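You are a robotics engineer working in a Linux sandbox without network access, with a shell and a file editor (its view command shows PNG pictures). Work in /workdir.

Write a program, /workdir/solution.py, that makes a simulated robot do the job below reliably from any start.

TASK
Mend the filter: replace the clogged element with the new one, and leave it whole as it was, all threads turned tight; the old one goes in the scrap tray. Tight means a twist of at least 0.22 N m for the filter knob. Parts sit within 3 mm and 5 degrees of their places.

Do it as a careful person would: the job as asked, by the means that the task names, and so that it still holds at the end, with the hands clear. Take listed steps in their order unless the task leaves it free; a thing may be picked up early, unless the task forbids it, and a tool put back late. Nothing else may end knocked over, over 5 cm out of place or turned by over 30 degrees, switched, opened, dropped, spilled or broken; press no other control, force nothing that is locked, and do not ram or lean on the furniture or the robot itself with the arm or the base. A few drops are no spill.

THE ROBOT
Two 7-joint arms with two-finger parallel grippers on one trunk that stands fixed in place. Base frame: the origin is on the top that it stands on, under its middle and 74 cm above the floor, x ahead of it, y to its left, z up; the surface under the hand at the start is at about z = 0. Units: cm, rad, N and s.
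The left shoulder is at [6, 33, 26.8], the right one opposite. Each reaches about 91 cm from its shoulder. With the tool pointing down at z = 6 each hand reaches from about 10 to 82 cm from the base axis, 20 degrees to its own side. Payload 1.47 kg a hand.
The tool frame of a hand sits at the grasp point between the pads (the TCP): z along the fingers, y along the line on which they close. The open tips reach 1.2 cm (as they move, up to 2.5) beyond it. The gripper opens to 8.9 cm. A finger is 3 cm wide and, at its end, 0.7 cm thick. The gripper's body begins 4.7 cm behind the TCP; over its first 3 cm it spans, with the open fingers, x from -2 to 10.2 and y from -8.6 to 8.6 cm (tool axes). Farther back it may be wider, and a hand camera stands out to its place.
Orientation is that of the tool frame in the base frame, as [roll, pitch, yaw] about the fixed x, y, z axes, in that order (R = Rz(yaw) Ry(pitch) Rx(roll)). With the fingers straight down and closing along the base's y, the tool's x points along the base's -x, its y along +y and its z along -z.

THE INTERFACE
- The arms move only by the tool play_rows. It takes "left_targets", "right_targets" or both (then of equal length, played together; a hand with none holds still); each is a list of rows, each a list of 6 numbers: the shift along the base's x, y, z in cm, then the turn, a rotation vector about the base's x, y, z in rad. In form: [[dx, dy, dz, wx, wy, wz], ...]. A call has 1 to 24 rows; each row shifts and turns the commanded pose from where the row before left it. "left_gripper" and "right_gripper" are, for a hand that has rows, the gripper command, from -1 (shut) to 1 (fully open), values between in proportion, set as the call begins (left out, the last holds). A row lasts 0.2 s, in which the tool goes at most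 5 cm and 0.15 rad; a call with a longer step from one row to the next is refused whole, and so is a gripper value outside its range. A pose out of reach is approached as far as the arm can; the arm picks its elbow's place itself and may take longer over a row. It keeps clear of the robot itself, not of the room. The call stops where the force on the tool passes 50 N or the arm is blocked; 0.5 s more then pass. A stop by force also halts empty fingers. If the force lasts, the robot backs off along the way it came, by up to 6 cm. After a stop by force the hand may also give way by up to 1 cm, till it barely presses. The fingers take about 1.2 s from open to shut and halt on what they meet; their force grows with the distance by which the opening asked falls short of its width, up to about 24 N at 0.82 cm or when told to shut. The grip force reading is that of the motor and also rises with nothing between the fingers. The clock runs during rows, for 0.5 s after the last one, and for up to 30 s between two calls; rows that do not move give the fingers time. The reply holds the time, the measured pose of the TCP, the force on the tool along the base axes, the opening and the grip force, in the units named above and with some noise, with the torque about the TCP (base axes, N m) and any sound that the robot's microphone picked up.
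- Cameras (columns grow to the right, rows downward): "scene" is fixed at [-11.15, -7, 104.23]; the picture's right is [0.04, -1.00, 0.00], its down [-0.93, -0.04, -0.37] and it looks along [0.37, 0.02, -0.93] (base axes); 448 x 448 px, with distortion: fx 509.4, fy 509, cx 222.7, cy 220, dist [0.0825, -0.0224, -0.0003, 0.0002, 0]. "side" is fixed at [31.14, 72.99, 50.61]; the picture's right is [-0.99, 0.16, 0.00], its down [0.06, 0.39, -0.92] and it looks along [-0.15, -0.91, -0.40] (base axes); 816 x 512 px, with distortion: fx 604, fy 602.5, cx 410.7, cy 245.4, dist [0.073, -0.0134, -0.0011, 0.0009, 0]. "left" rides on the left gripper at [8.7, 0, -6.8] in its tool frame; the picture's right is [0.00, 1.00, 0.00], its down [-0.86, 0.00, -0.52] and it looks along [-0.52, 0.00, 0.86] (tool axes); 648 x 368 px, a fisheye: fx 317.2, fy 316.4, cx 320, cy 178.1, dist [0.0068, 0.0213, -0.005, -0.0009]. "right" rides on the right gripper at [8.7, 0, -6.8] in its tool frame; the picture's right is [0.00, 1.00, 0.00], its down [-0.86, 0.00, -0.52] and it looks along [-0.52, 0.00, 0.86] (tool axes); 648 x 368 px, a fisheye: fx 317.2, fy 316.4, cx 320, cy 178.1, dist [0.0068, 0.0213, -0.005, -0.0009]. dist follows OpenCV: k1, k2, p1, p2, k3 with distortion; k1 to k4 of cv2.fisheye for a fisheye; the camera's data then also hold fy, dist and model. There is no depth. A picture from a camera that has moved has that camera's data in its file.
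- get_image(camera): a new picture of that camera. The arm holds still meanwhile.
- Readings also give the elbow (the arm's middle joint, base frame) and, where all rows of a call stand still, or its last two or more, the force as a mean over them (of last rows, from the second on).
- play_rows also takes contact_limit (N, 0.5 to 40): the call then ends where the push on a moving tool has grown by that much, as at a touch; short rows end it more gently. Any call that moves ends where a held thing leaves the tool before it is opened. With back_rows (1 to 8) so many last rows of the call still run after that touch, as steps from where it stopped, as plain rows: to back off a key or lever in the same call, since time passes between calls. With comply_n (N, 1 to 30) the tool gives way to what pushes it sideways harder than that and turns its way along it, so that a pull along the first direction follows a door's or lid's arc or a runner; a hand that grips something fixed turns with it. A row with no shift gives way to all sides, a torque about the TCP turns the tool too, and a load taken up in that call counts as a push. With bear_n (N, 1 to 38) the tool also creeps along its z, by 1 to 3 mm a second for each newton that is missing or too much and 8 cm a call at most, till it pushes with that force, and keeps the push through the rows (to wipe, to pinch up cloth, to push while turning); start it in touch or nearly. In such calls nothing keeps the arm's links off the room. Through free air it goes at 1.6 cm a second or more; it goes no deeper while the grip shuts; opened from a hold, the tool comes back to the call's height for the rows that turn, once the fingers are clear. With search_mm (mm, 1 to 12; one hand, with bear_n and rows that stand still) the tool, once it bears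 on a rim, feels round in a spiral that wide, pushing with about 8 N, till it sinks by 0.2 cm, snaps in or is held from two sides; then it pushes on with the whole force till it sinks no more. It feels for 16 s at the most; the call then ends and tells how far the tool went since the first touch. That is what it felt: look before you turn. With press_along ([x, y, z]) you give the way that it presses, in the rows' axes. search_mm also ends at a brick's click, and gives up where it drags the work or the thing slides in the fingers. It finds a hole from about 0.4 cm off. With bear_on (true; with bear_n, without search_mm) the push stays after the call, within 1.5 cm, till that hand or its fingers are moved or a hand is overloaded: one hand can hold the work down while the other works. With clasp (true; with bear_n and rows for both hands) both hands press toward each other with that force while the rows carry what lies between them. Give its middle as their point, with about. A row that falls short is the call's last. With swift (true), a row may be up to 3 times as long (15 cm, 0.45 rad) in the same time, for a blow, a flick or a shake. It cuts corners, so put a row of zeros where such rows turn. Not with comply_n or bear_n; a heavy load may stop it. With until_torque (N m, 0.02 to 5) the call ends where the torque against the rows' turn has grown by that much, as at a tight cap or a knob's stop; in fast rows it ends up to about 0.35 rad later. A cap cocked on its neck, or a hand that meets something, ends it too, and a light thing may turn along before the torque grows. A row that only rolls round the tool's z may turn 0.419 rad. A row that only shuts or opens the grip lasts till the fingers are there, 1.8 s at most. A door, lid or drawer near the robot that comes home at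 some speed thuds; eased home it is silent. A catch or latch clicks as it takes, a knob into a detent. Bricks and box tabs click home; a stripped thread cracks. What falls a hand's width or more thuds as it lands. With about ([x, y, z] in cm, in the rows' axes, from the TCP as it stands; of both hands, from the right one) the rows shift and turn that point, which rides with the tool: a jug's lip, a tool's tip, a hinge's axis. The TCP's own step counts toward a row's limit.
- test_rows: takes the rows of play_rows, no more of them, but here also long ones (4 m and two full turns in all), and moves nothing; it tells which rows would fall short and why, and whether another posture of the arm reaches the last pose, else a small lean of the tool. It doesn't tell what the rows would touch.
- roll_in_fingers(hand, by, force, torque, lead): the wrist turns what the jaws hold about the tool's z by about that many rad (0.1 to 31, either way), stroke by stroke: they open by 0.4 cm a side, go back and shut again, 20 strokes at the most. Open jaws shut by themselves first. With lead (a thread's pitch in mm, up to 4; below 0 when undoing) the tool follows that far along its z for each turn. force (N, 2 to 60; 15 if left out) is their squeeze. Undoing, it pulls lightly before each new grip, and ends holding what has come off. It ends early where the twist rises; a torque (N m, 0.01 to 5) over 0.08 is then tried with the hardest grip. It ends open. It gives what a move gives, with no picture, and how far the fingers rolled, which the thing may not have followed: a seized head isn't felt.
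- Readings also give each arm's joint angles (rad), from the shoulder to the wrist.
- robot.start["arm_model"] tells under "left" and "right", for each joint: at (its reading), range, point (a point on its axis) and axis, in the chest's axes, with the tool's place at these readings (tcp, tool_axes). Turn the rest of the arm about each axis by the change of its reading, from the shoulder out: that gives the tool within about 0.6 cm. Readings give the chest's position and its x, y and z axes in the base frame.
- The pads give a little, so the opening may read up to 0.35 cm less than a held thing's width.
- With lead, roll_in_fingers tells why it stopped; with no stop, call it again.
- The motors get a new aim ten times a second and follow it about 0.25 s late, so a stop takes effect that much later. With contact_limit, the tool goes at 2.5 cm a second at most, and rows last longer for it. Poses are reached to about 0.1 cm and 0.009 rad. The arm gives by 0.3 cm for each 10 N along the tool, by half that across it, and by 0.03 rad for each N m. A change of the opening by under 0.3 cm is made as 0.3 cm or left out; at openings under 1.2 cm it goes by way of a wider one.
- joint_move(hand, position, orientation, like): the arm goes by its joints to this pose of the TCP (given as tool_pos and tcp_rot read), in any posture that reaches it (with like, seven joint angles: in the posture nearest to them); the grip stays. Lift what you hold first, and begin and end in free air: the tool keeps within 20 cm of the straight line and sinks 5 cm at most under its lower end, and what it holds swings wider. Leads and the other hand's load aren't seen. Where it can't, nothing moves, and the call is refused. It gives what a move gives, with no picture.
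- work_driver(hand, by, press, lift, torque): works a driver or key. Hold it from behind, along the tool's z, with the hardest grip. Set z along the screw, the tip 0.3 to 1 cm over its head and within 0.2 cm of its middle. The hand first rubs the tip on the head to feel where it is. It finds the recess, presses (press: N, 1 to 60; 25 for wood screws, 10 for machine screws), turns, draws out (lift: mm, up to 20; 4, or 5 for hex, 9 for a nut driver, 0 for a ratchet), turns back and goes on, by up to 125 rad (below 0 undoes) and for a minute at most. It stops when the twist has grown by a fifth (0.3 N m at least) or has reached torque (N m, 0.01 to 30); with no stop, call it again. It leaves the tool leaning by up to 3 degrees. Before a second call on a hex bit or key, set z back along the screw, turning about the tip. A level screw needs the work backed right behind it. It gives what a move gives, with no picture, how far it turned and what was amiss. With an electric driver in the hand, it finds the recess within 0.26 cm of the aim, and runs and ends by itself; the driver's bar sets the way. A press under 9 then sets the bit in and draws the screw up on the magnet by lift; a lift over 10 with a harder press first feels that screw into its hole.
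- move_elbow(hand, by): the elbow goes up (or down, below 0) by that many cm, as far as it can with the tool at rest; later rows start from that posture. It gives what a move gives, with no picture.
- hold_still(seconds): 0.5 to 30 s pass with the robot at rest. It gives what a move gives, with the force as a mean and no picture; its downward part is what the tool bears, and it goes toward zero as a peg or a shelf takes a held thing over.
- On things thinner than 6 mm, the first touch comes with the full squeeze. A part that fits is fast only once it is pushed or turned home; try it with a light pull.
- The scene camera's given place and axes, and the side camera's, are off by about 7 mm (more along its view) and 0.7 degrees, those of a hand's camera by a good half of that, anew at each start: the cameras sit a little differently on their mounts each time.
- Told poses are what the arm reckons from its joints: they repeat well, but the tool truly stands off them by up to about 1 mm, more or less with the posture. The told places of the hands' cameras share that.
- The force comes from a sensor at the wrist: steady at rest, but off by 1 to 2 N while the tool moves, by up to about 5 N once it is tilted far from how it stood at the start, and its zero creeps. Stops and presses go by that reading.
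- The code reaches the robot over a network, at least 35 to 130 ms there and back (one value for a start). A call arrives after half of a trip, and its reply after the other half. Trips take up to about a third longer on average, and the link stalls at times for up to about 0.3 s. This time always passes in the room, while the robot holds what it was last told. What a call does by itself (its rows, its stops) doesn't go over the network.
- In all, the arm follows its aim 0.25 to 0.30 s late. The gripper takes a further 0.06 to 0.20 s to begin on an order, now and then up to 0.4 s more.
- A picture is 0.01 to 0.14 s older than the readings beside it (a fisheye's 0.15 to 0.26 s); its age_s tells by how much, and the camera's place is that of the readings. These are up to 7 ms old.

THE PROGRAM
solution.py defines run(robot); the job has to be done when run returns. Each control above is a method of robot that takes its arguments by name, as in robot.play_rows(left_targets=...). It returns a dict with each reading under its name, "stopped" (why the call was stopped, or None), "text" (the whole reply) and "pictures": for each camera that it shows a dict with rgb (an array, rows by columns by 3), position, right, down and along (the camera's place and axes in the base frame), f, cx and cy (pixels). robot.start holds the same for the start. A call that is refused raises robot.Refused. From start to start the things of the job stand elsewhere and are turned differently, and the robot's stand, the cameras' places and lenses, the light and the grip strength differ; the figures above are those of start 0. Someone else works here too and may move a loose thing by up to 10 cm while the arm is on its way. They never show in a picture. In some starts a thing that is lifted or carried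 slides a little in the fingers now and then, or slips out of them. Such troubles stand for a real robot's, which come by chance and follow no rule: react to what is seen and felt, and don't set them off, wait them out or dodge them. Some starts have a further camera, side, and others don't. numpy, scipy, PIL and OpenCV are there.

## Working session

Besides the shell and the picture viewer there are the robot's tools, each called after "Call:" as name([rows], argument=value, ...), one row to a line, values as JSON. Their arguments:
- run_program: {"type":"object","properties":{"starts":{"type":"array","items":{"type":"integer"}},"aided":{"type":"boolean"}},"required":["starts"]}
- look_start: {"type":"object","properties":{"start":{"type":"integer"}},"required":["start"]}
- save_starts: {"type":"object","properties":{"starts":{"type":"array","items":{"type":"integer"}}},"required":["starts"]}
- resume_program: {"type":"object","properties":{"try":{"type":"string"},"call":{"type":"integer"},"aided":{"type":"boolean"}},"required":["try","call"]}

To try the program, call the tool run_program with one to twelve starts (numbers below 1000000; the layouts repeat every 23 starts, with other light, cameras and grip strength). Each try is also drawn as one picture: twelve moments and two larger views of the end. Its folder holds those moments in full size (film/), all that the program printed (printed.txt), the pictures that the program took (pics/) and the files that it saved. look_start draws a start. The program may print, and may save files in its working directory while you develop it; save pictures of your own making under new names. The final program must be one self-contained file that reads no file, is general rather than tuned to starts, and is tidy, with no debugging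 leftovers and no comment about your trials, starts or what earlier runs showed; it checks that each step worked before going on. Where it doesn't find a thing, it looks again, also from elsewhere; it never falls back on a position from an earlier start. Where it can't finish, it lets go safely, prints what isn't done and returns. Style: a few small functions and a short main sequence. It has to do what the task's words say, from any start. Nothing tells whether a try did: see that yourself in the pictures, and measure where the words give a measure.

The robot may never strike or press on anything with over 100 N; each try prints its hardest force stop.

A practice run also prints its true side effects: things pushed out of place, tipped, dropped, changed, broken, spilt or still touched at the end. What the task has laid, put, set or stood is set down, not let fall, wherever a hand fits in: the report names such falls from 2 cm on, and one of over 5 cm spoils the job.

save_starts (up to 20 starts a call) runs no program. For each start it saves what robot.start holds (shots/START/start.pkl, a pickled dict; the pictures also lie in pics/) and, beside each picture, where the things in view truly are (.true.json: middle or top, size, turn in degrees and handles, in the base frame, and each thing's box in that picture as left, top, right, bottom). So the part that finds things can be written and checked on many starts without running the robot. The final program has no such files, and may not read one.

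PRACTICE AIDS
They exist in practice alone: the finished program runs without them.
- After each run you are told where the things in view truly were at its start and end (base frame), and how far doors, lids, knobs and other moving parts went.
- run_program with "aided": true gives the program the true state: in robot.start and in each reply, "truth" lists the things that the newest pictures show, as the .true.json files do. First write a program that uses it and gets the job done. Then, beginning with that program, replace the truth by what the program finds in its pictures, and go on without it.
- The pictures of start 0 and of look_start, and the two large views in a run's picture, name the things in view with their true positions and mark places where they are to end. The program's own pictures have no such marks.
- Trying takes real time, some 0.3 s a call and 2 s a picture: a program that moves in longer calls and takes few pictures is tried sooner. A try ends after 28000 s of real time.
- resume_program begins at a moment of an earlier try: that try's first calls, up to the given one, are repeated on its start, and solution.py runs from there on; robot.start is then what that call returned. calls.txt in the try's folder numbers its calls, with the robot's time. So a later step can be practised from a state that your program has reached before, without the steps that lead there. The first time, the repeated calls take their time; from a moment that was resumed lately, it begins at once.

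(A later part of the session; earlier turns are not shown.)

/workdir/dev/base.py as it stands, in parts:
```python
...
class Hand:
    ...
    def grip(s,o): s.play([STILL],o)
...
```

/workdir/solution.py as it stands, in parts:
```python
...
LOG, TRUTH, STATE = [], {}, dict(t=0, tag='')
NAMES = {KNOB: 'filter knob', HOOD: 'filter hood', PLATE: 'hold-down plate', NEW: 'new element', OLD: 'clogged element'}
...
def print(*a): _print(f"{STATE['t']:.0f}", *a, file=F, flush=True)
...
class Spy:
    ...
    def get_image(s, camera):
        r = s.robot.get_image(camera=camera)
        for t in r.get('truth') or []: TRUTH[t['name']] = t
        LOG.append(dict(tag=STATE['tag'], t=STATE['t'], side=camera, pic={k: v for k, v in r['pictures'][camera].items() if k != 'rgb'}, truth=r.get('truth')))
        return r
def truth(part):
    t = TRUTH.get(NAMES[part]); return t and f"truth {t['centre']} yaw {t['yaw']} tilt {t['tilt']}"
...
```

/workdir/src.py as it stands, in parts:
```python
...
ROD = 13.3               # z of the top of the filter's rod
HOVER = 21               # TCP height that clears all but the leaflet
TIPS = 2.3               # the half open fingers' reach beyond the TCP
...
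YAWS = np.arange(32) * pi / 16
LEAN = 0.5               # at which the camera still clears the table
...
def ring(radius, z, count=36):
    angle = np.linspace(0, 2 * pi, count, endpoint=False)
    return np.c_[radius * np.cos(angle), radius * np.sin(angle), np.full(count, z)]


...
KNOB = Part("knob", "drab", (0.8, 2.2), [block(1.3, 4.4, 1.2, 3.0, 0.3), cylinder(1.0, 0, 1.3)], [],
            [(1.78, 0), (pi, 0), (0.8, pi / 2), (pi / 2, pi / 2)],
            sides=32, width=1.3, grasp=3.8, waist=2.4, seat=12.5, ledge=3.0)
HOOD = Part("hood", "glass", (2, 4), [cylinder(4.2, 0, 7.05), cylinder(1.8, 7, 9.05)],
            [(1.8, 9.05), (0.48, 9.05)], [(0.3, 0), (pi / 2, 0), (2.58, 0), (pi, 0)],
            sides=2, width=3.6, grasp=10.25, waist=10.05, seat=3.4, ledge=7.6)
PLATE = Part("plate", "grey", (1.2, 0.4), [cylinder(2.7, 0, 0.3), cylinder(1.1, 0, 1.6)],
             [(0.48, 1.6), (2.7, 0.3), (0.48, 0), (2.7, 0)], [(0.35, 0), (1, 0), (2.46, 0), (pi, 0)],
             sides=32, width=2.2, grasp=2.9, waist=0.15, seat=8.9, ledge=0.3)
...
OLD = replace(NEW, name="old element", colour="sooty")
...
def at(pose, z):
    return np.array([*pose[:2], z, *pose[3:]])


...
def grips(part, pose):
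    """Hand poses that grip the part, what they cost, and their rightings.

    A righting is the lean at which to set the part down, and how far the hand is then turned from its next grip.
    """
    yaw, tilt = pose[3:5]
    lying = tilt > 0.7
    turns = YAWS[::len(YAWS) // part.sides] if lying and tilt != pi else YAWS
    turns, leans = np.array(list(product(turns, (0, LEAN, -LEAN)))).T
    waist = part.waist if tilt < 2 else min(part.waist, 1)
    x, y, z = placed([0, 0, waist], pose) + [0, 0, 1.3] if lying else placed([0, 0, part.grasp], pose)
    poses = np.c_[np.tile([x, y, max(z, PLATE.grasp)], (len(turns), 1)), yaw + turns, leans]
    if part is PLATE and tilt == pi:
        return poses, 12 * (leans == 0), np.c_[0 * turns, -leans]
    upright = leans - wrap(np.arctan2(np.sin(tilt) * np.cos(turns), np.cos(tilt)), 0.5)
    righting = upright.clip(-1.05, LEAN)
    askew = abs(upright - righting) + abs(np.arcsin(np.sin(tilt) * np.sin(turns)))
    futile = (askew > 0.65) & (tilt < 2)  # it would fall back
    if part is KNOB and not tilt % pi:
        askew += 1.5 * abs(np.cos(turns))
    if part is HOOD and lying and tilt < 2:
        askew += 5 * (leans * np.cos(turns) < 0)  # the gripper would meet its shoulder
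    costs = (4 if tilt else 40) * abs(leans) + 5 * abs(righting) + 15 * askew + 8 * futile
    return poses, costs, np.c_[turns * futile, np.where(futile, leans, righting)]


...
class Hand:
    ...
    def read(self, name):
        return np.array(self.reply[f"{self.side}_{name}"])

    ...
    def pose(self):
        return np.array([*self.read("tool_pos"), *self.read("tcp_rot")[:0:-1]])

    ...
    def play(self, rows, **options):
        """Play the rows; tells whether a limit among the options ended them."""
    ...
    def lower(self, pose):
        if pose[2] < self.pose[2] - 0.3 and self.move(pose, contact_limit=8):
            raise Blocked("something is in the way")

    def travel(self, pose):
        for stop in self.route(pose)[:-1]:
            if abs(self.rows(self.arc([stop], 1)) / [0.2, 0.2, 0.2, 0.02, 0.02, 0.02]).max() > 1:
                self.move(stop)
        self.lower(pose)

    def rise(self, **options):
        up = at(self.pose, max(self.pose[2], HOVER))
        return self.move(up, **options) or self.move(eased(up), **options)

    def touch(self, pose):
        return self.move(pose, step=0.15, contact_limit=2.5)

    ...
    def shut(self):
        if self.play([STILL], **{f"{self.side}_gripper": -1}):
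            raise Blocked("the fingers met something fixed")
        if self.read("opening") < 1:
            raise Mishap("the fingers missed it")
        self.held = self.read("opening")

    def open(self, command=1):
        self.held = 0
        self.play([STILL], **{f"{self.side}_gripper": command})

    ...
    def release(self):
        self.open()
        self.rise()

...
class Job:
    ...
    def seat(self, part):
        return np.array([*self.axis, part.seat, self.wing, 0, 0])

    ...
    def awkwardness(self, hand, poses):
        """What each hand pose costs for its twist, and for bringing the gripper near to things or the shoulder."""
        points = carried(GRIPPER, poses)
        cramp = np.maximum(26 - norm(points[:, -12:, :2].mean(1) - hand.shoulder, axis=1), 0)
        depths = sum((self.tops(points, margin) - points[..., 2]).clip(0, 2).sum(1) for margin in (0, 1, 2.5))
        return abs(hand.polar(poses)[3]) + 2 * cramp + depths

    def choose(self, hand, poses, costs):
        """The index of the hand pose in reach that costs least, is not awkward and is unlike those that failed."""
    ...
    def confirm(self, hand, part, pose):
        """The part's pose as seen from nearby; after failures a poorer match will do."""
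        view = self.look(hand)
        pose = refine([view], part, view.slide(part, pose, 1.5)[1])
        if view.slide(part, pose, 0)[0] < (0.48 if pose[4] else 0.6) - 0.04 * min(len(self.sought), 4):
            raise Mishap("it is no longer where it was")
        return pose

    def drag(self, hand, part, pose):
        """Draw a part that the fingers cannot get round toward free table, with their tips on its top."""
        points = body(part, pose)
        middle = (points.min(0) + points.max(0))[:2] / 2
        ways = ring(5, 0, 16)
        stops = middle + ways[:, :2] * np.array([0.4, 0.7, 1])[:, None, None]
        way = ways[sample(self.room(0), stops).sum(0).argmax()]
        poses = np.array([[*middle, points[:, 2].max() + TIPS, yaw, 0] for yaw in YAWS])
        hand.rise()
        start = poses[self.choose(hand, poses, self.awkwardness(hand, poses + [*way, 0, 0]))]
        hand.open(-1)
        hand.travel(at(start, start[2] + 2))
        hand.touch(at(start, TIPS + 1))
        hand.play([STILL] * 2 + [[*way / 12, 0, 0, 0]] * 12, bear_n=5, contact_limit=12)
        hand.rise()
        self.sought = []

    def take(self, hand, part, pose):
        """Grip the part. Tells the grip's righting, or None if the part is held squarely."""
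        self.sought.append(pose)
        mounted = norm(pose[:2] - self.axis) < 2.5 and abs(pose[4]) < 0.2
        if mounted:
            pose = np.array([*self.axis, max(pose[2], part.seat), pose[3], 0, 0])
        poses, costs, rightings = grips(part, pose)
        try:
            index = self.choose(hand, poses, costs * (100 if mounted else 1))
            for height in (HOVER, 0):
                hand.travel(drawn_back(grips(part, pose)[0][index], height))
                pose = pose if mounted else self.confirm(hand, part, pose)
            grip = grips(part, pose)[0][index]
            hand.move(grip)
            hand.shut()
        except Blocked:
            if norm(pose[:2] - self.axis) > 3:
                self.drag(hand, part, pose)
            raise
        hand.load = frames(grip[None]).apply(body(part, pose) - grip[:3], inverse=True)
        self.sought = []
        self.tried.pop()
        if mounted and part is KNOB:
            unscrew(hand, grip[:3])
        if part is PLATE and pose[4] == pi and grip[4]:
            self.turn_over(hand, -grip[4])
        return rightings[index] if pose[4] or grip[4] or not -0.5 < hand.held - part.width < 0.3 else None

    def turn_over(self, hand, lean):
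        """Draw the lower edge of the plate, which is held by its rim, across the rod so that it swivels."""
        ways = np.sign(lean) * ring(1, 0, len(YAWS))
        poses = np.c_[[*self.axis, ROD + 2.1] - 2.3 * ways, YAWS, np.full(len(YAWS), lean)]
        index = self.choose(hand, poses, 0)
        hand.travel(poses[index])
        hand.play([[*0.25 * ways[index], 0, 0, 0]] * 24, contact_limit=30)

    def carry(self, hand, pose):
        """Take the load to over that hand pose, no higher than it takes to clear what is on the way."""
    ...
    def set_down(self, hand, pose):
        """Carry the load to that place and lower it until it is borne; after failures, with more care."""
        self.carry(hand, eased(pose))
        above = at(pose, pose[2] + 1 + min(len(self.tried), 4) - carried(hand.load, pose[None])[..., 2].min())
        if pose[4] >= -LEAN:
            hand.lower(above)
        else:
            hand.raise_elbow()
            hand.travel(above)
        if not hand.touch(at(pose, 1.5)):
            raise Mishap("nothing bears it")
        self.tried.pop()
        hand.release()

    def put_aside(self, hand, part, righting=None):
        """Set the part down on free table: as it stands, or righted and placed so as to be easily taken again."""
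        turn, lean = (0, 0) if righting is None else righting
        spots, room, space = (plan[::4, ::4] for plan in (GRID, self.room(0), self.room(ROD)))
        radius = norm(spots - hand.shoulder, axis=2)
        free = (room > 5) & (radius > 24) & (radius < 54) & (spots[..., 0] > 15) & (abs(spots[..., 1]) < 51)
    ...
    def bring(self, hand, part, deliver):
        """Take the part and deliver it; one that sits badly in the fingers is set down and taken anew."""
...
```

```bash
cd /workdir && cat dev/resume.py dev/t_flip.py dev/build.py dev/hook.py dev/inj_drop.py; tail -40 solution.py
```

```text
import sys,os
os.system('python dev/build.py')
open('solution.py','a').write(open('dev/resume_tail.py').read().replace('RUN',sys.argv[1]).replace('SETUP',sys.argv[2].replace(';','\n    ').replace('\n     ','\n    ')))

def flip_test(job):
    h = job.left; axis = np.array([32.26, -4.88])
    def state(tag):
        h.robot.get_image(camera='left'); print('   STATE', tag, h.pose, h.read('force'), h.read('opening'), truth(PLATE)); return TRUTH[NAMES[PLATE]]
    h.release()
    for trial, (pick, lean, depth) in enumerate(TRIALS):
      try:
        t = state('begin')
        if t['tilt'] < 20:
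            h.travel(np.array([*t['centre'][:2], 2.9, 1.57, 0.5])); h.shut()
            h.travel(np.array([32, 36, 5, -1.57, -1.05])); h.touch(at(h.pose, 1.5)); h.release()
            h.travel(np.array([32, 36, 21, 0, 0])); t = state('inverted')
            if t['tilt'] < 160: continue
        grip = np.array([*t['centre'][:2], 2.9, 1.57, pick]); h.travel(grip); h.shut()
        hinge = frames(grip[None]).apply([[0, 0, -1.45]], inverse=True)
        pose = np.array([0, 0, 0, -1.57, lean]); c = np.array([np.cos(pose[3]), np.sin(pose[3]), 0]) * np.sign(pick - lean)
        pose[:3] = [*axis, ROD + depth] + 3.5 * c - carried(hinge, pose[None])[0, 0]
        h.travel(pose); state(f'start {pick} {lean} {depth}')
        for _ in range(6):
            h.play([[*(-0.25 * c), 0, 0, 0]] * 4, contact_limit=35); state('flap')
        h.travel(np.array([32, 36, 5.5, -1.57, np.clip(lean, -0.5, 0.5)])); h.touch(at(h.pose, 1.5)); state('touch')
        h.release(); h.travel(np.array([32, 36, 21, 0, 0]))
      except Mishap as m:
        print('MISHAP', m); h.release(); h.travel(np.array([32, 16, 30, 0, 0]))
    state('end')
TRIALS = [(0.5, -0.8, 1.9), (0.5, -0.5, 1.6), (-0.5, 0.5, 1.6), (0, -1.05, 1.7)]
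import sys
inject=open(sys.argv[1]).read() if len(sys.argv)>1 else ''
open('solution.py','w').write(open('src.py').read()+open('dev/hook.py').read().replace('#INJECT',inject))


# ======== dev hook (never in the final program) ========
import pickle, resource, time, traceback
np.set_printoptions(suppress=True, precision=2, linewidth=200)
LOG, TRUTH, STATE = [], {}, dict(t=0, tag='')
NAMES = {KNOB: 'filter knob', HOOD: 'filter hood', PLATE: 'hold-down plate', NEW: 'new element', OLD: 'clogged element'}
_print, F = print, None
def print(*a): _print(f"{STATE['t']:.0f}", *a, file=F, flush=True)
def note(r):
    STATE['t'] = r.get('t', STATE['t'])
    for t in r.get('truth') or []: TRUTH[t['name']] = t
    extra = [l for l in r['text'].split('\n') if not l.startswith(('t:', 'left_', 'right_', 'chest', 'taken', 'head', 'truth')) and 'joints allow' not in l and (l not in STATE.setdefault('said', set()) or not l.startswith(('hardest', 'stops so'))) and 'as was asked' not in l]
    STATE.setdefault('said', set()).update(extra)
    if extra: print('   >>', [e[:110] for e in extra])
class Spy:
    def __init__(s, robot): s.robot, s.start, s.Refused, s.tests = robot, robot.start, robot.Refused, 0
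    def play_rows(s, **k):
        r = s.robot.play_rows(**k); note(r); return r
    def move_elbow(s, **k):
        r = s.robot.move_elbow(**k); note(r); return r
    def test_rows(s, **k):
        s.tests += 1; return s.robot.test_rows(**k)
    def get_image(s, camera):
        r = s.robot.get_image(camera=camera)
        for t in r.get('truth') or []: TRUTH[t['name']] = t
        LOG.append(dict(tag=STATE['tag'], t=STATE['t'], side=camera, pic={k: v for k, v in r['pictures'][camera].items() if k != 'rgb'}, truth=r.get('truth')))
        return r
def truth(part):
    t = TRUTH.get(NAMES[part]); return t and f"truth {t['centre']} yaw {t['yaw']} tilt {t['tilt']}"
def spy(cls, name, after):
    inner = getattr(cls, name)
    def outer(self, *a, **k):
        old = STATE['tag']; STATE['tag'] = name + ''.join(' ' + x.name for x in a if isinstance(x, Part)); t0 = time.process_time()
        try: r = inner(self, *a, **k)
        finally: tag, STATE['tag'] = STATE['tag'], old
        text = after(self, a, r)
        if text: print(tag, text, f'cpu {time.process_time() - t0:.1f}' if time.process_time() - t0 > 2 else '')
        return r
    setattr(cls, name, outer)
def mid(part, pose):
    b = body(part, pose); return (b.min(0) + b.max(0)) / 2
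def after_cal(j, a, r):
    LOG[-1]['cal'] = (a[0].error, a[0].tint); return f"{r[[0, 1, 3]]} error {a[0].error[:3]} {np.degrees(a[0].error[3:])} {truth(a[1])}"
spy(Job, 'calibrate', after_cal)
spy(Job, 'search', lambda j, a, r: f"{r} mid {mid(a[1], r)} {truth(a[1])}")
spy(Job, 'confirm', lambda j, a, r: f"{r} shift {(r - a[2])[[0, 1, 3]]} {truth(a[1])}")
def after_choose(j, a, r):
    STATE.setdefault('H', []).append(j.heights().astype(np.float16)); n, a[0].robot.tests = a[0].robot.tests, 0; return f"{a[1][r]} twist {a[0].polar(a[1][r])[3]:.2f} of {len(a[1])} tests {n}"
spy(Job, 'choose', after_choose)
spy(Job, 'take', lambda j, a, r: f"{'True' if r is None else 'lean %.2f' % r[1]} held {a[0].held} at {a[0].pose}")
spy(Job, 'fit', lambda j, a, r: f"{r}")
spy(Job, 'screw_on', lambda j, a, r: f"{r} yaw {np.degrees(a[0].pose[3]):.0f} wing {np.degrees(j.wing):.0f}")
spy(Job, 'put_in_tray', lambda j, a, r: f"{r} {a[0].pose} {truth(OLD)} tray {TRUTH.get('scrap tray', {}).get('centre')}")
spy(Hand, 'touch', lambda h, a, r: f"{r} z {h.pose[2]:.2f} to {a[0][2]:.2f}")
spy(Hand, 'feel', lambda h, a, r: f"{a[0]:.1f} excess {r:.2f}")
spy(Job, 'find_tray', lambda j, a, r: f"{j.tray} {TRUTH.get('scrap tray', {}).get('centre')}")
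_f = Hand.follow
def follow(self, path, **o):
    if STATE['tag'] == 'carry' and len(path) > 2 and norm(path[0, :2] - path[-1, :2]) > 1: print('carry z', path[:, 2].round().astype(int))
    return _f(self, path, **o)
Hand.follow = follow
spy(Job, 'carry', lambda j, a, r: '')
_torque = torque
def torque(hand):
    STATE.setdefault('T', []).append(float(_torque(hand))); return STATE['T'][-1]
_comes_up = comes_up
def comes_up(hand):
    seen, play = [], hand.play
    def spy_play(rows, **o):
        r = play(rows, **o); seen.append((round(float(hand.pose[2] - z), 2), round(float(hand.read('force')[2]), 1))); return r
    z, hand.play = hand.pose[2], spy_play
    try: r = _comes_up(hand)
    finally: del hand.play
    print('pull', r, seen); return r
#INJECT
_run = run
def run(robot):
    global F
    F = open('log.txt', 'w')
    try: _run(Spy(robot))
    except Exception: print('CRASH', traceback.format_exc()); _print('CRASH')
    finally:
        print('torques', np.array(STATE.get('T', [])[-8:]), len(STATE.get('T', [])) // 4); print('END', resource.getrusage(resource.RUSAGE_SELF).ru_maxrss // 1000, 'MB')
        pickle.dump(LOG, open('log.pkl', 'wb')); np.savez_compressed('heights.npz', np.array(STATE.get('H', [])))
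import random
DROPS = dict(per_bring=2, chance=1.0, give_up=6)
_take, _follow, _bring, _carry = Job.take, Hand.follow, Job.bring, Job.carry
def take(self, hand, part, pose):
    STATE['arm'] = None; STATE['misses'] += 1
    if STATE['misses'] > DROPS['give_up']: raise GiveUp()
    r = _take(self, hand, part, pose)
    STATE['misses'] = 0
    if r is None and STATE['drops'] < DROPS['per_bring'] and random.random() < DROPS['chance']: STATE['arm'] = 'soon'
    return r
def carry(self, hand, pose):
    if STATE.get('arm'): STATE['arm'] = 1 if random.random() < 0.15 else 2
    _carry(self, hand, pose)
def follow(self, path, **o):
    if STATE.get('arm') in (1, 2) and self.held:
        STATE['arm'] -= 1
        if STATE['arm'] == 0:
            STATE['drops'] += 1; rows = self.rows(path); k = random.randrange(len(rows))
            if k: self.play(rows[:k])
            print('DROP', STATE['part'], 'at', self.pose); self.held = 0
            self.play(rows[k:k + 4], **{self.side + '_gripper': 1}); raise Mishap('dropped on purpose')
    return _follow(self, path, **o)
class GiveUp(Exception): pass
def bring(self, hand, part, deliver):
    STATE.update(drops=0, misses=0, part=part.name)
    try: _bring(self, hand, part, deliver); print('BROUGHT', part.name)
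    except (GiveUp, Mishap):
        print('LOST', part.name, truth(part)); STATE['arm'] = None
        hand.let_go()
Job.take, Hand.follow, Job.bring, Job.carry = take, follow, bring, carry


def _resumed(robot):
    job = Job(robot)
    L = pickle.load(open('/workdir/runs/030_start68/log.pkl', 'rb'))
    for l in L:
        if 'cal' in l:
            h = job.left if l['side'] == 'left' else job.right
            h.error, h.tint = l['cal']
    H = np.load('/workdir/runs/030_start68/heights.npz')['arr_0'][0].astype(float)
    job.clear = np.array([(H <= z) * 2 for z in LEVELS])
    flip_test(job)
_run = _resumed

def flip_test(job):
    h = job.left; axis = np.array([32.26, -4.88])
    def state(tag):
        h.robot.get_image(camera='left'); print('   STATE', tag, h.pose, h.read('force'), h.read('opening'), truth(PLATE)); return TRUTH[NAMES[PLATE]]
    h.release()
    for trial, (pick, lean, depth) in enumerate(TRIALS):
      try:
        t = state('begin')
        if t['tilt'] < 20:
            h.travel(np.array([*t['centre'][:2], 2.9, 1.57, 0.5])); h.shut()
            h.travel(np.array([32, 36, 5, -1.57, -1.05])); h.touch(at(h.pose, 1.5)); h.release()
            h.travel(np.array([32, 36, 21, 0, 0])); t = state('inverted')
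            if t['tilt'] < 160: continue
        grip = np.array([*t['centre'][:2], 2.9, 1.57, pick]); h.travel(grip); h.shut()
        hinge = frames(grip[None]).apply([[0, 0, -1.45]], inverse=True)
        pose = np.array([0, 0, 0, -1.57, lean]); c = np.array([np.cos(pose[3]), np.sin(pose[3]), 0]) * np.sign(pick - lean)
        pose[:3] = [*axis, ROD + depth] + 3.5 * c - carried(hinge, pose[None])[0, 0]
        h.travel(pose); state(f'start {pick} {lean} {depth}')
        for _ in range(6):
            h.play([[*(-0.25 * c), 0, 0, 0]] * 4, contact_limit=35); state('flap')
        h.travel(np.array([32, 36, 5.5, -1.57, np.clip(lean, -0.5, 0.5)])); h.touch(at(h.pose, 1.5)); state('touch')
        h.release(); h.travel(np.array([32, 36, 21, 0, 0]))
      except Mishap as m:
        print('MISHAP', m); h.release(); h.travel(np.array([32, 16, 30, 0, 0]))
    state('end')
TRIALS = [(0.5, -0.8, 1.9), (0.5, -0.5, 1.6), (-0.5, 0.5, 1.6), (0, -1.05, 1.7)]
```

```bash
cd /workdir && python - <<'E'
s=open('src.py').read()
old=s[s.index("        hand.rise()\n        start = poses[self.choose(hand, poses, self.awkwardness"):s.index("        hand.touch(at(start, TIPS + 1))")]
new='''        hand.release()
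        start = poses[self.choose(hand, poses, self.awkwardness(hand, poses + [*way, 0, 0]))]
        hand.travel(at(start, HOVER))
        self.confirm(hand, part, pose)
        hand.open(-1)
        hand.lower(at(start, start[2] + 2))
'''
s=s.replace(old,new)
old='''        hand.play([[*0.25 * ways[index], 0, 0, 0]] * 24, contact_limit=30)
'''
s=s.replace(old,old+"        self.tried.pop()\n")
open('src.py','w').write(s)
E
cat dev/resume_tail.py; cat > dev/t_flip2.py <<'E'

def flip_test(job):
    h = job.left; job.axis = np.array([32.26, -4.88]); job.wing = 0.0
    job.poses = {HOOD: np.array([30, 16, 0, 0, 0, 0.]), KNOB: np.array([20, 8, 0, 0, 0, 0.]), OLD: job.seat(OLD)}
    def state(tag):
        h.robot.get_image(camera='left'); print('   STATE', tag, h.pose, h.read('force'), h.read('opening'), truth(PLATE)); return TRUTH[NAMES[PLATE]]
    inner = job.turn_over
    def turn_over(hand, lean):
        state('before flip'); inner(hand, lean); state('after flip')
    job.turn_over = turn_over
    h.release()
    for trial, yaw in enumerate((-1.57, -1.57, 1.57, -1.57)):
      try:
        t = state('begin')
        if t['tilt'] < 20:
            h.travel(np.array([*t['centre'][:2], 2.9, 1.57, 0.5])); h.shut()
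            h.travel(np.array([32 + 3 * trial, 36 - 2 * trial, 5, -1.57, -1.05])); h.touch(at(h.pose, 1.5)); h.release()
            h.travel(np.array([32, 36, 21, 0, 0])); t = state('inverted')
        job.poses.pop(PLATE, None)
        job.bring(h, PLATE, job.put_aside)
      except Mishap as m:
        print('MISHAP', m); h.release(); h.travel(np.array([32, 16, 30, 0, 0]))
    state('end')
E
python dev/resume.py 030_start68 "flip_test(job)"; cat dev/t_flip2.py >> solution.py; tail -45 solution.py | head -15; ls runs | tail -5
```

```text
def _resumed(robot):
    job = Job(robot)
    L = pickle.load(open('/workdir/runs/RUN/log.pkl', 'rb'))
    for l in L:
        if 'cal' in l:
            h = job.left if l['side'] == 'left' else job.right
            h.error, h.tint = l['cal']
    H = np.load('/workdir/runs/RUN/heights.npz')['arr_0'][0].astype(float)
    job.clear = np.array([(H <= z) * 2 for z in LEVELS])
    SETUP
_run = _resumed
_run = run
def run(robot):
    global F
    F = open('log.txt', 'w')
    try: _run(Spy(robot))
    except Exception: print('CRASH', traceback.format_exc()); _print('CRASH')
    finally:
        print('torques', np.array(STATE.get('T', [])[-8:]), len(STATE.get('T', [])) // 4); print('END', resource.getrusage(resource.RUSAGE_SELF).ru_maxrss // 1000, 'MB')
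        pickle.dump(LOG, open('log.pkl', 'wb')); np.savez_compressed('heights.npz', np.array(STATE.get('H', [])))


def _resumed(robot):
    job = Job(robot)
    L = pickle.load(open('/workdir/runs/030_start68/log.pkl', 'rb'))
    for l in L:
040_start70
040_start72
040_start74
041_start68
042_start68
```

Call:
resume_program(try="030_start68", call=159, aided=true)

```text
start 68: the program ran to its end; ended at 2653 s after 2559 calls; force stops 0; side effects: none; picture: runs/043_start68/film.png
truly, at the start (base frame, cm): new element middle [41.5, 19.5, 2.8], turned -10.0 degrees; hold-down plate middle [32.3, -5.0, 9.7], turned -90.0 degrees; filter hood middle [32.3, -5.0, 7.9], turned -90.0 degrees; filter knob middle [32.3, -5.0, 14.0], turned -90.0 degrees; clogged element middle [32.3, -5.0, 6.2], turned -90.0 degrees; tray top [35.8, -38.0, 0.4], turned -90.0 degrees; leaflet middle [56.3, -13.4, 13.3], turned -87.0 degrees; scrap tray middle [35.8, -38.0, 1.8], turned -90.0 degrees
truly, at the end (base frame, cm): new element middle [41.5, 19.5, 2.8], turned -10.0 degrees; hold-down plate middle [56.6, 7.0, 1.1], turned 8.0 degrees; filter hood middle [30.1, 15.9, 4.5], turned -79.0 degrees; filter knob middle [20.0, 7.9, 1.5], turned 90.0 degrees; clogged element middle [32.2, -5.1, 6.2], turned -90.0 degrees; tray top [35.8, -38.0, 0.4], turned -90.0 degrees; scrap tray middle [35.8, -38.0, 1.8], turned -90.0 degrees; leaflet middle [56.7, -13.4, 13.3], turned -87.0 degrees; tool box lid middle [65.2, 42.0, 16.7], turned to -0.0 degrees (shut 0.0, open 105.0)
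truly, parts that move: tool box lid turns from 0 (shut) to 105 (open) degrees: -0 at the start, -0 to -0 on the way, -0 at the end
```

```bash
cd /workdir; cut -c1-230 runs/043_start68/log.txt | grep -v "carry z" | head -150
```

```text
279    STATE begin [31.98 34.02 21.01  0.    0.  ] [ 0.3 -0.4  0.2] 8.88 truth [32.1, 34.0, 0.8] yaw -33.0 tilt 0
314 touch True z 2.75 to 1.50 
322    STATE inverted [31.97 35.94 21.02 -0.    0.  ] [ 0.3 -0.5 -0.5] 8.85 truth [32.1, 36.4, 0.8] yaw -158.0 tilt 180
342 search plate [32.   36.52  1.6   0.    3.14  0.  ] mid [32.   36.52  0.8 ] truth [32.1, 36.4, 0.8] yaw -158.0 tilt 180 cpu 10.3
342 choose [32.   36.52  2.9   0.79  0.5 ] twist 0.65 of 96 tests 7 
355 confirm plate [31.94 36.51  1.6   0.    3.14  0.  ] shift [-0.06 -0.01  0.  ] truth [32.1, 36.4, 0.8] yaw -158.0 tilt 180 
365 confirm plate [32.08 36.49  1.6   0.    3.14  0.  ] shift [ 0.14 -0.02  0.  ] truth [32.1, 36.4, 0.8] yaw -158.0 tilt 180 
368    STATE before flip [32.07 36.49  2.93  0.79  0.5 ] [ 0.  -0.1 -0.2] 5.01 truth [32.1, 36.4, 0.8] yaw -158.0 tilt 180
368 choose [33.54 -6.79 15.4   5.3  -0.5 ] twist -0.02 of 32 tests 1 
383    STATE after flip [30.19 -1.69 15.37 -0.98 -0.5 ] [-0.1 -0.8 -1. ] 5.01 truth [30.5, -2.2, 14.9] yaw -28.0 tilt 38
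383 take plate lean -0.50 held 5.01 at [30.19 -1.69 15.37 -0.98 -0.5 ] 
383 choose [36.   36.    2.9   1.18 -0.5 ] twist 1.08 of 2288 tests 1 
396 touch True z 2.68 to 1.50 
401    >> ['left hand out of reach, approached as far as the arm can: row 1']
423 search plate [35.9  35.97  0.    0.    0.    0.  ] mid [35.9  35.97  0.8 ] truth [36.1, 35.8, 0.8] yaw 92.0 tilt 0 cpu 10.5
423 choose [35.9  35.97  2.9   0.2   0.  ] twist 0.10 of 96 tests 8 
436 confirm plate [36.02 35.86  0.    0.    0.    0.  ] shift [ 0.12 -0.11  0.  ] truth [36.1, 35.8, 0.8] yaw 92.0 tilt 0 
444 confirm plate [36.02 35.86  0.    0.    0.    0.  ] shift [-0.  0.  0.] truth [36.1, 35.8, 0.8] yaw 92.0 tilt 0 
447 take plate True held 2.16 at [36.06 35.85  2.92  0.2   0.  ] 
447 choose [36.  36.   2.9  0.   0. ] twist -0.10 of 2288 tests 1 
453 touch True z 2.93 to 1.50 
458    STATE begin [35.95 36.   21.01  0.    0.  ] [ 0.5  0.  -0.6] 8.88 truth [36.0, 36.0, 0.8] yaw 81.0 tilt 0
492 touch True z 2.83 to 1.50 
501    STATE inverted [32.02 35.94 20.99  0.   -0.  ] [ 0.2 -0.4 -0.3] 8.88 truth [34.2, 34.1, 0.8] yaw 120.0 tilt 180
520 search plate [33.99 34.12  1.6   0.    3.14  0.  ] mid [33.99 34.12  0.8 ] truth [34.2, 34.1, 0.8] yaw 120.0 tilt 180 cpu 10.6
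520 choose [33.99 34.12  2.9   0.98  0.5 ] twist 0.94 of 96 tests 8 
533 confirm plate [33.98 34.17  1.6   0.    3.14  0.  ] shift [-0.01  0.05  0.  ] truth [34.2, 34.1, 0.8] yaw 120.0 tilt 180 
542 confirm plate [34.11 34.22  1.6   0.    3.14  0.  ] shift [0.13 0.05 0.  ] truth [34.2, 34.1, 0.8] yaw 120.0 tilt 180 
545    STATE before flip [34.18 34.16  2.91  0.98  0.5 ] [ 0.1  0.5 -0.6] 4.95 truth [34.2, 34.0, 0.8] yaw 123.0 tilt 180
545 choose [33.54 -6.79 15.4   5.3  -0.5 ] twist -0.02 of 32 tests 1 
560    STATE after flip [30.16 -1.69 15.35 -0.98 -0.5 ] [-0.3 -0.5 -1. ] 4.95 truth [30.2, -1.9, 14.7] yaw 54.0 tilt 26
560 take plate lean -0.50 held 4.95 at [30.16 -1.69 15.35 -0.98 -0.5 ] 
560 choose [36.   36.    2.9   1.18 -0.5 ] twist 1.08 of 2288 tests 1 
573 touch True z 2.67 to 1.50 
578    >> ['left hand out of reach, approached as far as the arm can: row 1']
600 search plate [35.77 35.86  0.    0.    0.    0.  ] mid [35.77 35.86  0.8 ] truth [36.0, 35.7, 0.8] yaw 178.0 tilt 0 cpu 10.5
600 choose [35.77 35.86  2.9   0.    0.  ] twist -0.10 of 96 tests 8 
613 confirm plate [35.87 35.81  0.    0.    0.    0.  ] shift [ 0.11 -0.05  0.  ] truth [36.0, 35.7, 0.8] yaw 178.0 tilt 0 
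621 confirm plate [35.87 35.78  0.    0.    0.    0.  ] shift [-0.   -0.03  0.  ] truth [36.0, 35.7, 0.8] yaw 178.0 tilt 0 
624 take plate True held 2.19 at [35.88 35.74  2.91  0.01  0.  ] 
624 choose [36.  36.   2.9  0.   0. ] twist -0.10 of 2288 tests 1 
630 touch True z 2.91 to 1.50 
635    STATE begin [36.06 36.06 20.98 -0.   -0.  ] [ 0.1 -0.4 -0.1] 8.88 truth [36.1, 36.0, 0.8] yaw 178.0 tilt 0
670 touch True z 2.87 to 1.50 
678    STATE inverted [32.03 36.04 20.96  0.    0.  ] [ 0.4 -0.3 -0.1] 8.85 truth [35.7, 29.7, 0.8] yaw 81.0 tilt 180
698 search plate [35.6  29.92  1.6   0.    3.14  0.  ] mid [35.6  29.92  0.8 ] truth [35.7, 29.7, 0.8] yaw 81.0 tilt 180 cpu 10.7
698 choose [35.6  29.92  2.9   5.11 -0.5 ] twist -1.07 of 96 tests 8 
713 confirm plate [35.65 29.77  1.6   0.    3.14  0.  ] shift [ 0.04 -0.15  0.  ] truth [35.7, 29.7, 0.8] yaw 81.0 tilt 180 
722 confirm plate [35.58 29.81  1.6   0.    3.14  0.  ] shift [-0.06  0.03  0.  ] truth [35.7, 29.7, 0.8] yaw 81.0 tilt 180 
725    STATE before flip [35.52 29.74  2.84 -1.18 -0.5 ] [ 0.1 -0.5  0.4] 5.19 truth [35.6, 29.7, 0.8] yaw 82.0 tilt 180
725 choose [30.98 -2.97 15.4   5.3   0.5 ] twist -0.02 of 32 tests 1 
738    >> ['stopped in row 17 (left hand): the held thing left the tool; the commanded pose is now the measured one']
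738 The plate: it slipped out of the fingers.
740    >> ['left hand out of reach, approached as far as the arm can: row 1']
763 search plate [32.42 -4.77  8.9   0.    0.    0.  ] mid [32.42 -4.77  9.7 ] truth [31.3, -5.7, 11.2] yaw -57.0 tilt 91 cpu 9.7
763 choose [32.26 -4.88 11.8   3.93  0.  ] twist -1.39 of 96 tests 7 
788 take plate lean 0.00 held 5.28 at [32.27 -4.91 11.85 -2.35  0.  ] 
788 choose [32.   34.    2.9   0.79  0.  ] twist 0.75 of 2288 tests 1 
801 touch True z 3.34 to 1.50 
806    >> ['left hand out of reach, approached as far as the arm can: row 1']
827 search plate [35.21 35.44  1.6   0.    3.14  0.  ] mid [35.21 35.44  0.8 ] truth [35.5, 35.2, 0.8] yaw 78.0 tilt 180 cpu 11.0
827 choose [35.21 35.44  2.9   1.18 -0.5 ] twist 1.09 of 96 tests 8 
841 confirm plate [35.27 35.27  1.6   0.    3.14  0.  ] shift [ 0.06 -0.17  0.  ] truth [35.5, 35.2, 0.8] yaw 78.0 tilt 180 
851 confirm plate [35.35 35.27  1.6   0.    3.14  0.  ] shift [0.07 0.01 0.  ] truth [35.5, 35.2, 0.8] yaw 78.0 tilt 180 
854    STATE before flip [35.36 35.22  2.97  1.17 -0.5 ] [0.5 0.  0.1] 5.28 truth [35.5, 35.2, 0.8] yaw 78.0 tilt 180
854 choose [32.26 -7.18 15.4   1.57  0.5 ] twist 2.56 of 32 tests 1 
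868    >> ['stopped in row 24 (left hand): the held thing left the tool; the commanded pose is now the measured one']
868 The plate: it slipped out of the fingers.
869    >> ['left hand out of reach, approached as far as the arm can: row 1']
894 search plate [32.17 -5.21  8.9   0.    0.    0.  ] mid [32.17 -5.21  9.7 ] truth [56.0, 7.0, 1.1] yaw 8.0 tilt 180 cpu 9.9
894 choose [32.26 -4.88 11.8   3.93  0.  ] twist -1.39 of 96 tests 7 
918 The plate: the fingers missed it.
918    >> ['left hand out of reach, approached as far as the arm can: row 1']
944 search plate [32.32 -4.82  8.9   0.    0.    0.  ] mid [32.32 -4.82  9.7 ] truth [56.0, 7.0, 1.1] yaw 8.0 tilt 180 cpu 10.1
944 choose [32.26 -4.88 11.8   5.3   0.  ] twist -0.02 of 96 tests 7 
968 The plate: the fingers missed it.
969    >> ['left hand out of reach, approached as far as the arm can: row 1']
992 search plate [32.4  -4.73  8.9   0.    0.    0.  ] mid [32.4  -4.73  9.7 ] truth [56.0, 7.0, 1.1] yaw 8.0 tilt 180 cpu 10.6
992 choose [32.26 -4.88 11.8   0.98  0.  ] twist 1.95 of 96 tests 7 
1016 The plate: the fingers missed it.
1018    >> ['left hand out of reach, approached as far as the arm can: row 1']
1042 search plate [  9.68 -26.11   2.29   1.19   2.49   0.  ] mid [  9.72 -26.03   2.14] truth [56.0, 7.0, 1.1] yaw 8.0 tilt 180 cpu 10.2
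1061 The plate: it is out of reach.
1065    >> ['left hand out of reach, approached as far as the arm can: row 1']
1086 search plate [32.33 -5.01  8.9   0.    0.    0.  ] mid [32.33 -5.01  9.7 ] truth [56.0, 7.0, 1.1] yaw 8.0 tilt 180 cpu 9.7
1086 choose [32.26 -4.88 11.8   2.55  0.  ] twist -2.77 of 96 tests 136 
1113 The plate: the fingers missed it.
1115    >> ['left hand out of reach, approached as far as the arm can: row 1']
1143 search plate [ 13.   -28.61   3.27   0.42   2.4    0.  ] mid [ 13.09 -28.57   3.16] truth [56.0, 7.0, 1.1] yaw 8.0 tilt 180 cpu 10.0
1162 The plate: it is out of reach.
1166    >> ['left hand out of reach, approached as far as the arm can: row 1']
1190 search plate [51.61 63.17  2.05  4.72  2.4   0.  ] mid [51.61 63.07  1.94] truth [56.0, 7.0, 1.1] yaw 8.0 tilt 180 cpu 9.4
1190 choose [51.61 63.07  3.24 10.42  0.5 ] twist -2.73 of 96 tests 133 
1206 confirm plate [50.44 63.23  2.05  4.55  2.4   0.  ] shift [-1.17  0.06 -0.17] truth [56.0, 7.0, 1.1] yaw 8.0 tilt 180 
1212 choose [50.42 63.13  6.18  4.52  0.  ] twist -2.36 of 32 tests 1 
1214 The plate: it is no longer where it was.
1216    >> ['left hand out of reach, approached as far as the arm can: row 1']
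1240 search plate [50.39  8.73  2.37  4.7   1.07  0.  ] mid [50.39  8.41  2.44] truth [56.0, 7.0, 1.1] yaw 8.0 tilt 180 cpu 10.3
1240 choose [50.39  8.6   3.74  9.21  0.5 ] twist -2.85 of 96 tests 7 
1260 The plate: it is no longer where it was.
1261    >> ['left hand out of reach, approached as far as the arm can: row 1']
1286 search plate [24.34 62.95  1.99  4.7   2.43  0.  ] mid [24.34 62.85  1.88] truth [56.0, 7.0, 1.1] yaw 8.0 tilt 180 cpu 9.7
1286 choose [24.34 62.85  3.18  4.7   0.5 ] twist -2.60 of 96 tests 7 
1302 confirm plate [23.73 62.55  1.99  4.7   2.43  0.  ] shift [-0.61 -0.4  -0.  ] truth [56.0, 7.0, 1.1] yaw 8.0 tilt 180 
1311 The plate: it is no longer where it was.
1312    >> ['left hand out of reach, approached as far as the arm can: row 1']
1338 search plate [  8.51 -26.69   1.93   1.36   2.63   0.  ] mid [  8.53 -26.62   1.62] truth [56.0, 7.0, 1.1] yaw 8.0 tilt 180 cpu 10.0
1356 The plate: it is out of reach.
1360    >> ['left hand out of reach, approached as far as the arm can: row 1']
1382 search plate [32.3  -5.02  8.9   0.    0.    0.  ] mid [32.3  -5.02  9.7 ] truth [56.0, 7.0, 1.1] yaw 8.0 tilt 180 cpu 10.0
1382 choose [32.26 -4.88 11.8   3.93  0.  ] twist -1.39 of 96 tests 134 
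1407 The plate: the fingers missed it.
1408    >> ['left hand out of reach, approached as far as the arm can: row 1']
1433 search plate [30.16  6.13  0.89  2.96  0.33  0.  ] mid [30.12  6.14  1.38] truth [56.0, 7.0, 1.1] yaw 8.0 tilt 180 cpu 9.3
1433 choose [29.23  6.3   3.62  7.87 -0.5 ] twist 2.44 of 96 tests 7 
1448 The plate: it is no longer where it was.
1450    >> ['left hand out of reach, approached as far as the arm can: row 1']
1473 search plate [44.63  2.21  2.27 -0.    1.    0.  ] mid [44.87  2.21  2.35] truth [56.0, 7.0, 1.1] yaw 8.0 tilt 180 cpu 10.1
1473 choose [44.76  2.21  3.65  2.94  0.5 ] twist -2.67 of 96 tests 7 
1492 confirm plate [44.37  2.93  2.27  0.08  1.    0.  ] shift [-0.27  0.72  0.08] truth [56.0, 7.0, 1.1] yaw 8.0 tilt 180 
1501 The plate: it is no longer where it was.
1502    >> ['left hand out of reach, approached as far as the arm can: row 1']
1530 search plate [49.37  7.42  2.07  1.63  2.39  0.  ] mid [49.37  7.52  1.96] truth [56.0, 7.0, 1.1] yaw 8.0 tilt 180 cpu 10.3
1530 choose [49.37  7.52  3.26  1.63  0.5 ] twist 2.16 of 96 tests 7 
1544 confirm plate [49.36  9.15  2.07  1.65  2.39  0.  ] shift [-0.01  1.73  0.02] truth [56.0, 7.0, 1.1] yaw 8.0 tilt 180 
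1553 The plate: it is no longer where it was.
1554    >> ['left hand out of reach, approached as far as the arm can: row 1']
1578 search plate [32.29 -4.85  8.9   0.    0.    0.  ] mid [32.29 -4.85  9.7 ] truth [56.0, 7.0, 1.1] yaw 8.0 tilt 180 cpu 9.5
1578 choose [32.26 -4.88 11.8   5.3   0.  ] twist -0.02 of 96 tests 7 
1600 The plate: the fingers missed it.
1601    >> ['left hand out of reach, approached as far as the arm can: row 1']
1624 search plate [50.06 65.5   2.07  4.71  2.39  0.  ] mid [50.06 65.4   1.96] truth [56.0, 7.0, 1.1] yaw 8.0 tilt 180 cpu 10.0
1624 choose [50.06 65.4   3.26 10.4   0.5 ] twist -2.80 of 96 tests 7 
1640 The plate: it is no longer where it was.
1642    >> ['left hand out of reach, approached as far as the arm can: row 1']
1666 search plate [-2.13  5.97  2.65  1.77  0.82  0.  ] mid [-2.15  6.08  2.75] truth [56.0, 7.0, 1.1] yaw 8.0 tilt 180 cpu 9.1
1684 The plate: it is out of reach.
1684 MISHAP the plate could not be brought to its place
1693    STATE begin [31.92 16.03 29.97 -0.    0.  ] [-0.5 -0.1  0.2] 8.88 truth [56.0, 7.0, 1.1] yaw 8.0 tilt 180
1710 search plate [ 13.33 -31.24   1.87   3.39   0.76   0.  ] mid [ 13.23 -31.26   1.98] truth [56.0, 7.0, 1.1] yaw 8.0 tilt 180 cpu 9.5
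1729 The plate: it is out of reach.
1732    >> ['left hand out of reach, approached as far as the arm can: row 1']
1755 search plate [45.05 -5.35  2.29  0.28  0.82  0.  ] mid [45.16 -5.32  2.39] truth [56.0, 7.0, 1.1] yaw 8.0 tilt 180 cpu 9.7
1755 choose [45.16 -5.32  3.69  3.42  0.5 ] twist -2.09 of 96 tests 259 
1772 confirm plate [44.24 -3.52  2.29  0.07  0.82  0.  ] shift [-0.82  1.82 -0.21] truth [56.0, 7.0, 1.1] yaw 8.0 tilt 180 
1782 choose [44.35 -3.52  6.76  2.95  0.  ] twist -2.58 of 32 tests 1 
1784 The plate: it is no longer where it was.
1786    >> ['left hand out of reach, approached as far as the arm can: row 1']
1812 search plate [ 30.49 -12.31   1.6    0.     3.14   0.  ] mid [ 30.49 -12.31   0.8 ] truth [56.0, 7.0, 1.1] yaw 8.0 tilt 180 cpu 10.1
1812 choose [ 30.49 -12.31   2.9    4.52   0.5 ] twist -0.69 of 96 tests 7 
```

```bash
cd /workdir && python - <<'E'
s=open('src.py').read()
s=s.replace("return poses, 12 * (leans == 0), np.c_[0 * turns, -leans]","return poses, 15 * (leans <= 0), np.c_[0 * turns, -abs(leans)]")
s=s.replace("""        if part is PLATE and pose[4] == pi and grip[4]:
            self.turn_over(hand, -grip[4])""","""        if part is PLATE and pose[4] == pi and grip[4] > 0:
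            self.turn_over(hand)""")
a=s.index("    def turn_over(");b=s.index("    def carry(")
s=s[:a]+'''    def turn_over(self, hand):
        """Draw the lower edge of the plate, which is held by its rim, across the rod so that it swivels."""
        ways = -ring(1, 0, len(YAWS))
        poses = np.c_[[*self.axis, ROD + 2.1] - 2.3 * ways, YAWS, np.full(len(YAWS), -LEAN)]
        index = self.choose(hand, poses, 0)
        hand.travel(poses[index])
        hand.play([[*0.25 * ways[index], 0, 0, 0]] * 24, contact_limit=30)
        self.tried.pop()

'''+s[b:]
open('src.py','w').write(s)
E
cat > dev/t_flip2.py <<'E'

def flip_test(job):
    h = job.left; job.axis = np.array([32.26, -4.88]); job.wing = 0.0
    job.poses = {HOOD: np.array([30, 16, 0, 0, 0, 0.]), KNOB: np.array([20, 8, 0, 0, 0, 0.]), OLD: job.seat(OLD)}
    def state(tag):
        h.robot.get_image(camera='left'); print('   STATE', tag, h.pose, h.read('force'), h.read('opening'), truth(PLATE)); return TRUTH[NAMES[PLATE]]
    inner = job.turn_over
    def turn_over(hand):
        state('before flip'); inner(hand); state('after flip')
    job.turn_over = turn_over
    search = job.search
    def limited(hand, part):
        STATE['n'] += 1
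        if STATE['n'] > 6: raise RuntimeError('too many')
        return search(hand, part)
    job.search = limited
    h.release()
    for trial, spot in enumerate([(38, 32), (28, 40), (42, 38), (24, 30), (40, 29), (34, 44)]):
      try:
        STATE['n'] = 0
        t = state('begin')
        if t['tilt'] < 20:
            h.travel(np.array([*t['centre'][:2], 2.9, 1.57, 0.5])); h.shut()
            h.travel(np.array([*spot, 5, -1.57, -1.05])); h.touch(at(h.pose, 1.5)); h.release()
            h.travel(np.array([32, 36, 21, 0, 0])); t = state('inverted')
        job.poses.pop(PLATE, None)
        job.bring(h, PLATE, job.put_aside)
      except Mishap as m:
        print('MISHAP', m); h.release(); h.travel(np.array([32, 16, 30, 0, 0]))
    state('end')
E
python dev/resume.py 030_start68 "flip_test(job)"; cat dev/t_flip2.py >> solution.py; python -c "import ast;ast.parse(open('solution.py').read())"
```

```text
(no output)
```

Call:
resume_program(try="030_start68", call=159, aided=true)

```text
start 68: the program ran to its end; ended at 1194 s after 472 calls; force stops 0; side effects: none; picture: runs/044_start68/film.png
truly, at the start (base frame, cm): new element middle [41.5, 19.5, 2.8], turned -10.0 degrees; hold-down plate middle [32.3, -5.0, 9.7], turned -90.0 degrees; filter hood middle [32.3, -5.0, 7.9], turned -90.0 degrees; filter knob middle [32.3, -5.0, 14.0], turned -90.0 degrees; clogged element middle [32.3, -5.0, 6.2], turned -90.0 degrees; tray top [35.8, -38.0, 0.4], turned -90.0 degrees; leaflet middle [56.3, -13.4, 13.3], turned -87.0 degrees; scrap tray middle [35.8, -38.0, 1.8], turned -90.0 degrees
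truly, at the end (base frame, cm): new element middle [41.5, 19.5, 2.8], turned -10.0 degrees; hold-down plate middle [36.1, 36.0, 0.8], turned -78.0 degrees; filter hood middle [30.1, 15.9, 4.5], turned -79.0 degrees; filter knob middle [20.0, 7.9, 1.5], turned 90.0 degrees; clogged element middle [32.3, -4.9, 6.2], turned -91.0 degrees; tray top [35.8, -38.0, 0.4], turned -90.0 degrees; tool box lid middle [65.2, 42.0, 16.7], turned to -0.0 degrees (shut 0.0, open 105.0); scrap tray middle [35.8, -38.0, 1.8], turned -90.0 degrees; tool box middle [65.3, 42.0, 6.2], turned -87.0 degrees
truly, parts that move: tool box lid turns from 0 (shut) to 105 (open) degrees: -0 at the start, -0 to -0 on the way, -0 at the end
```

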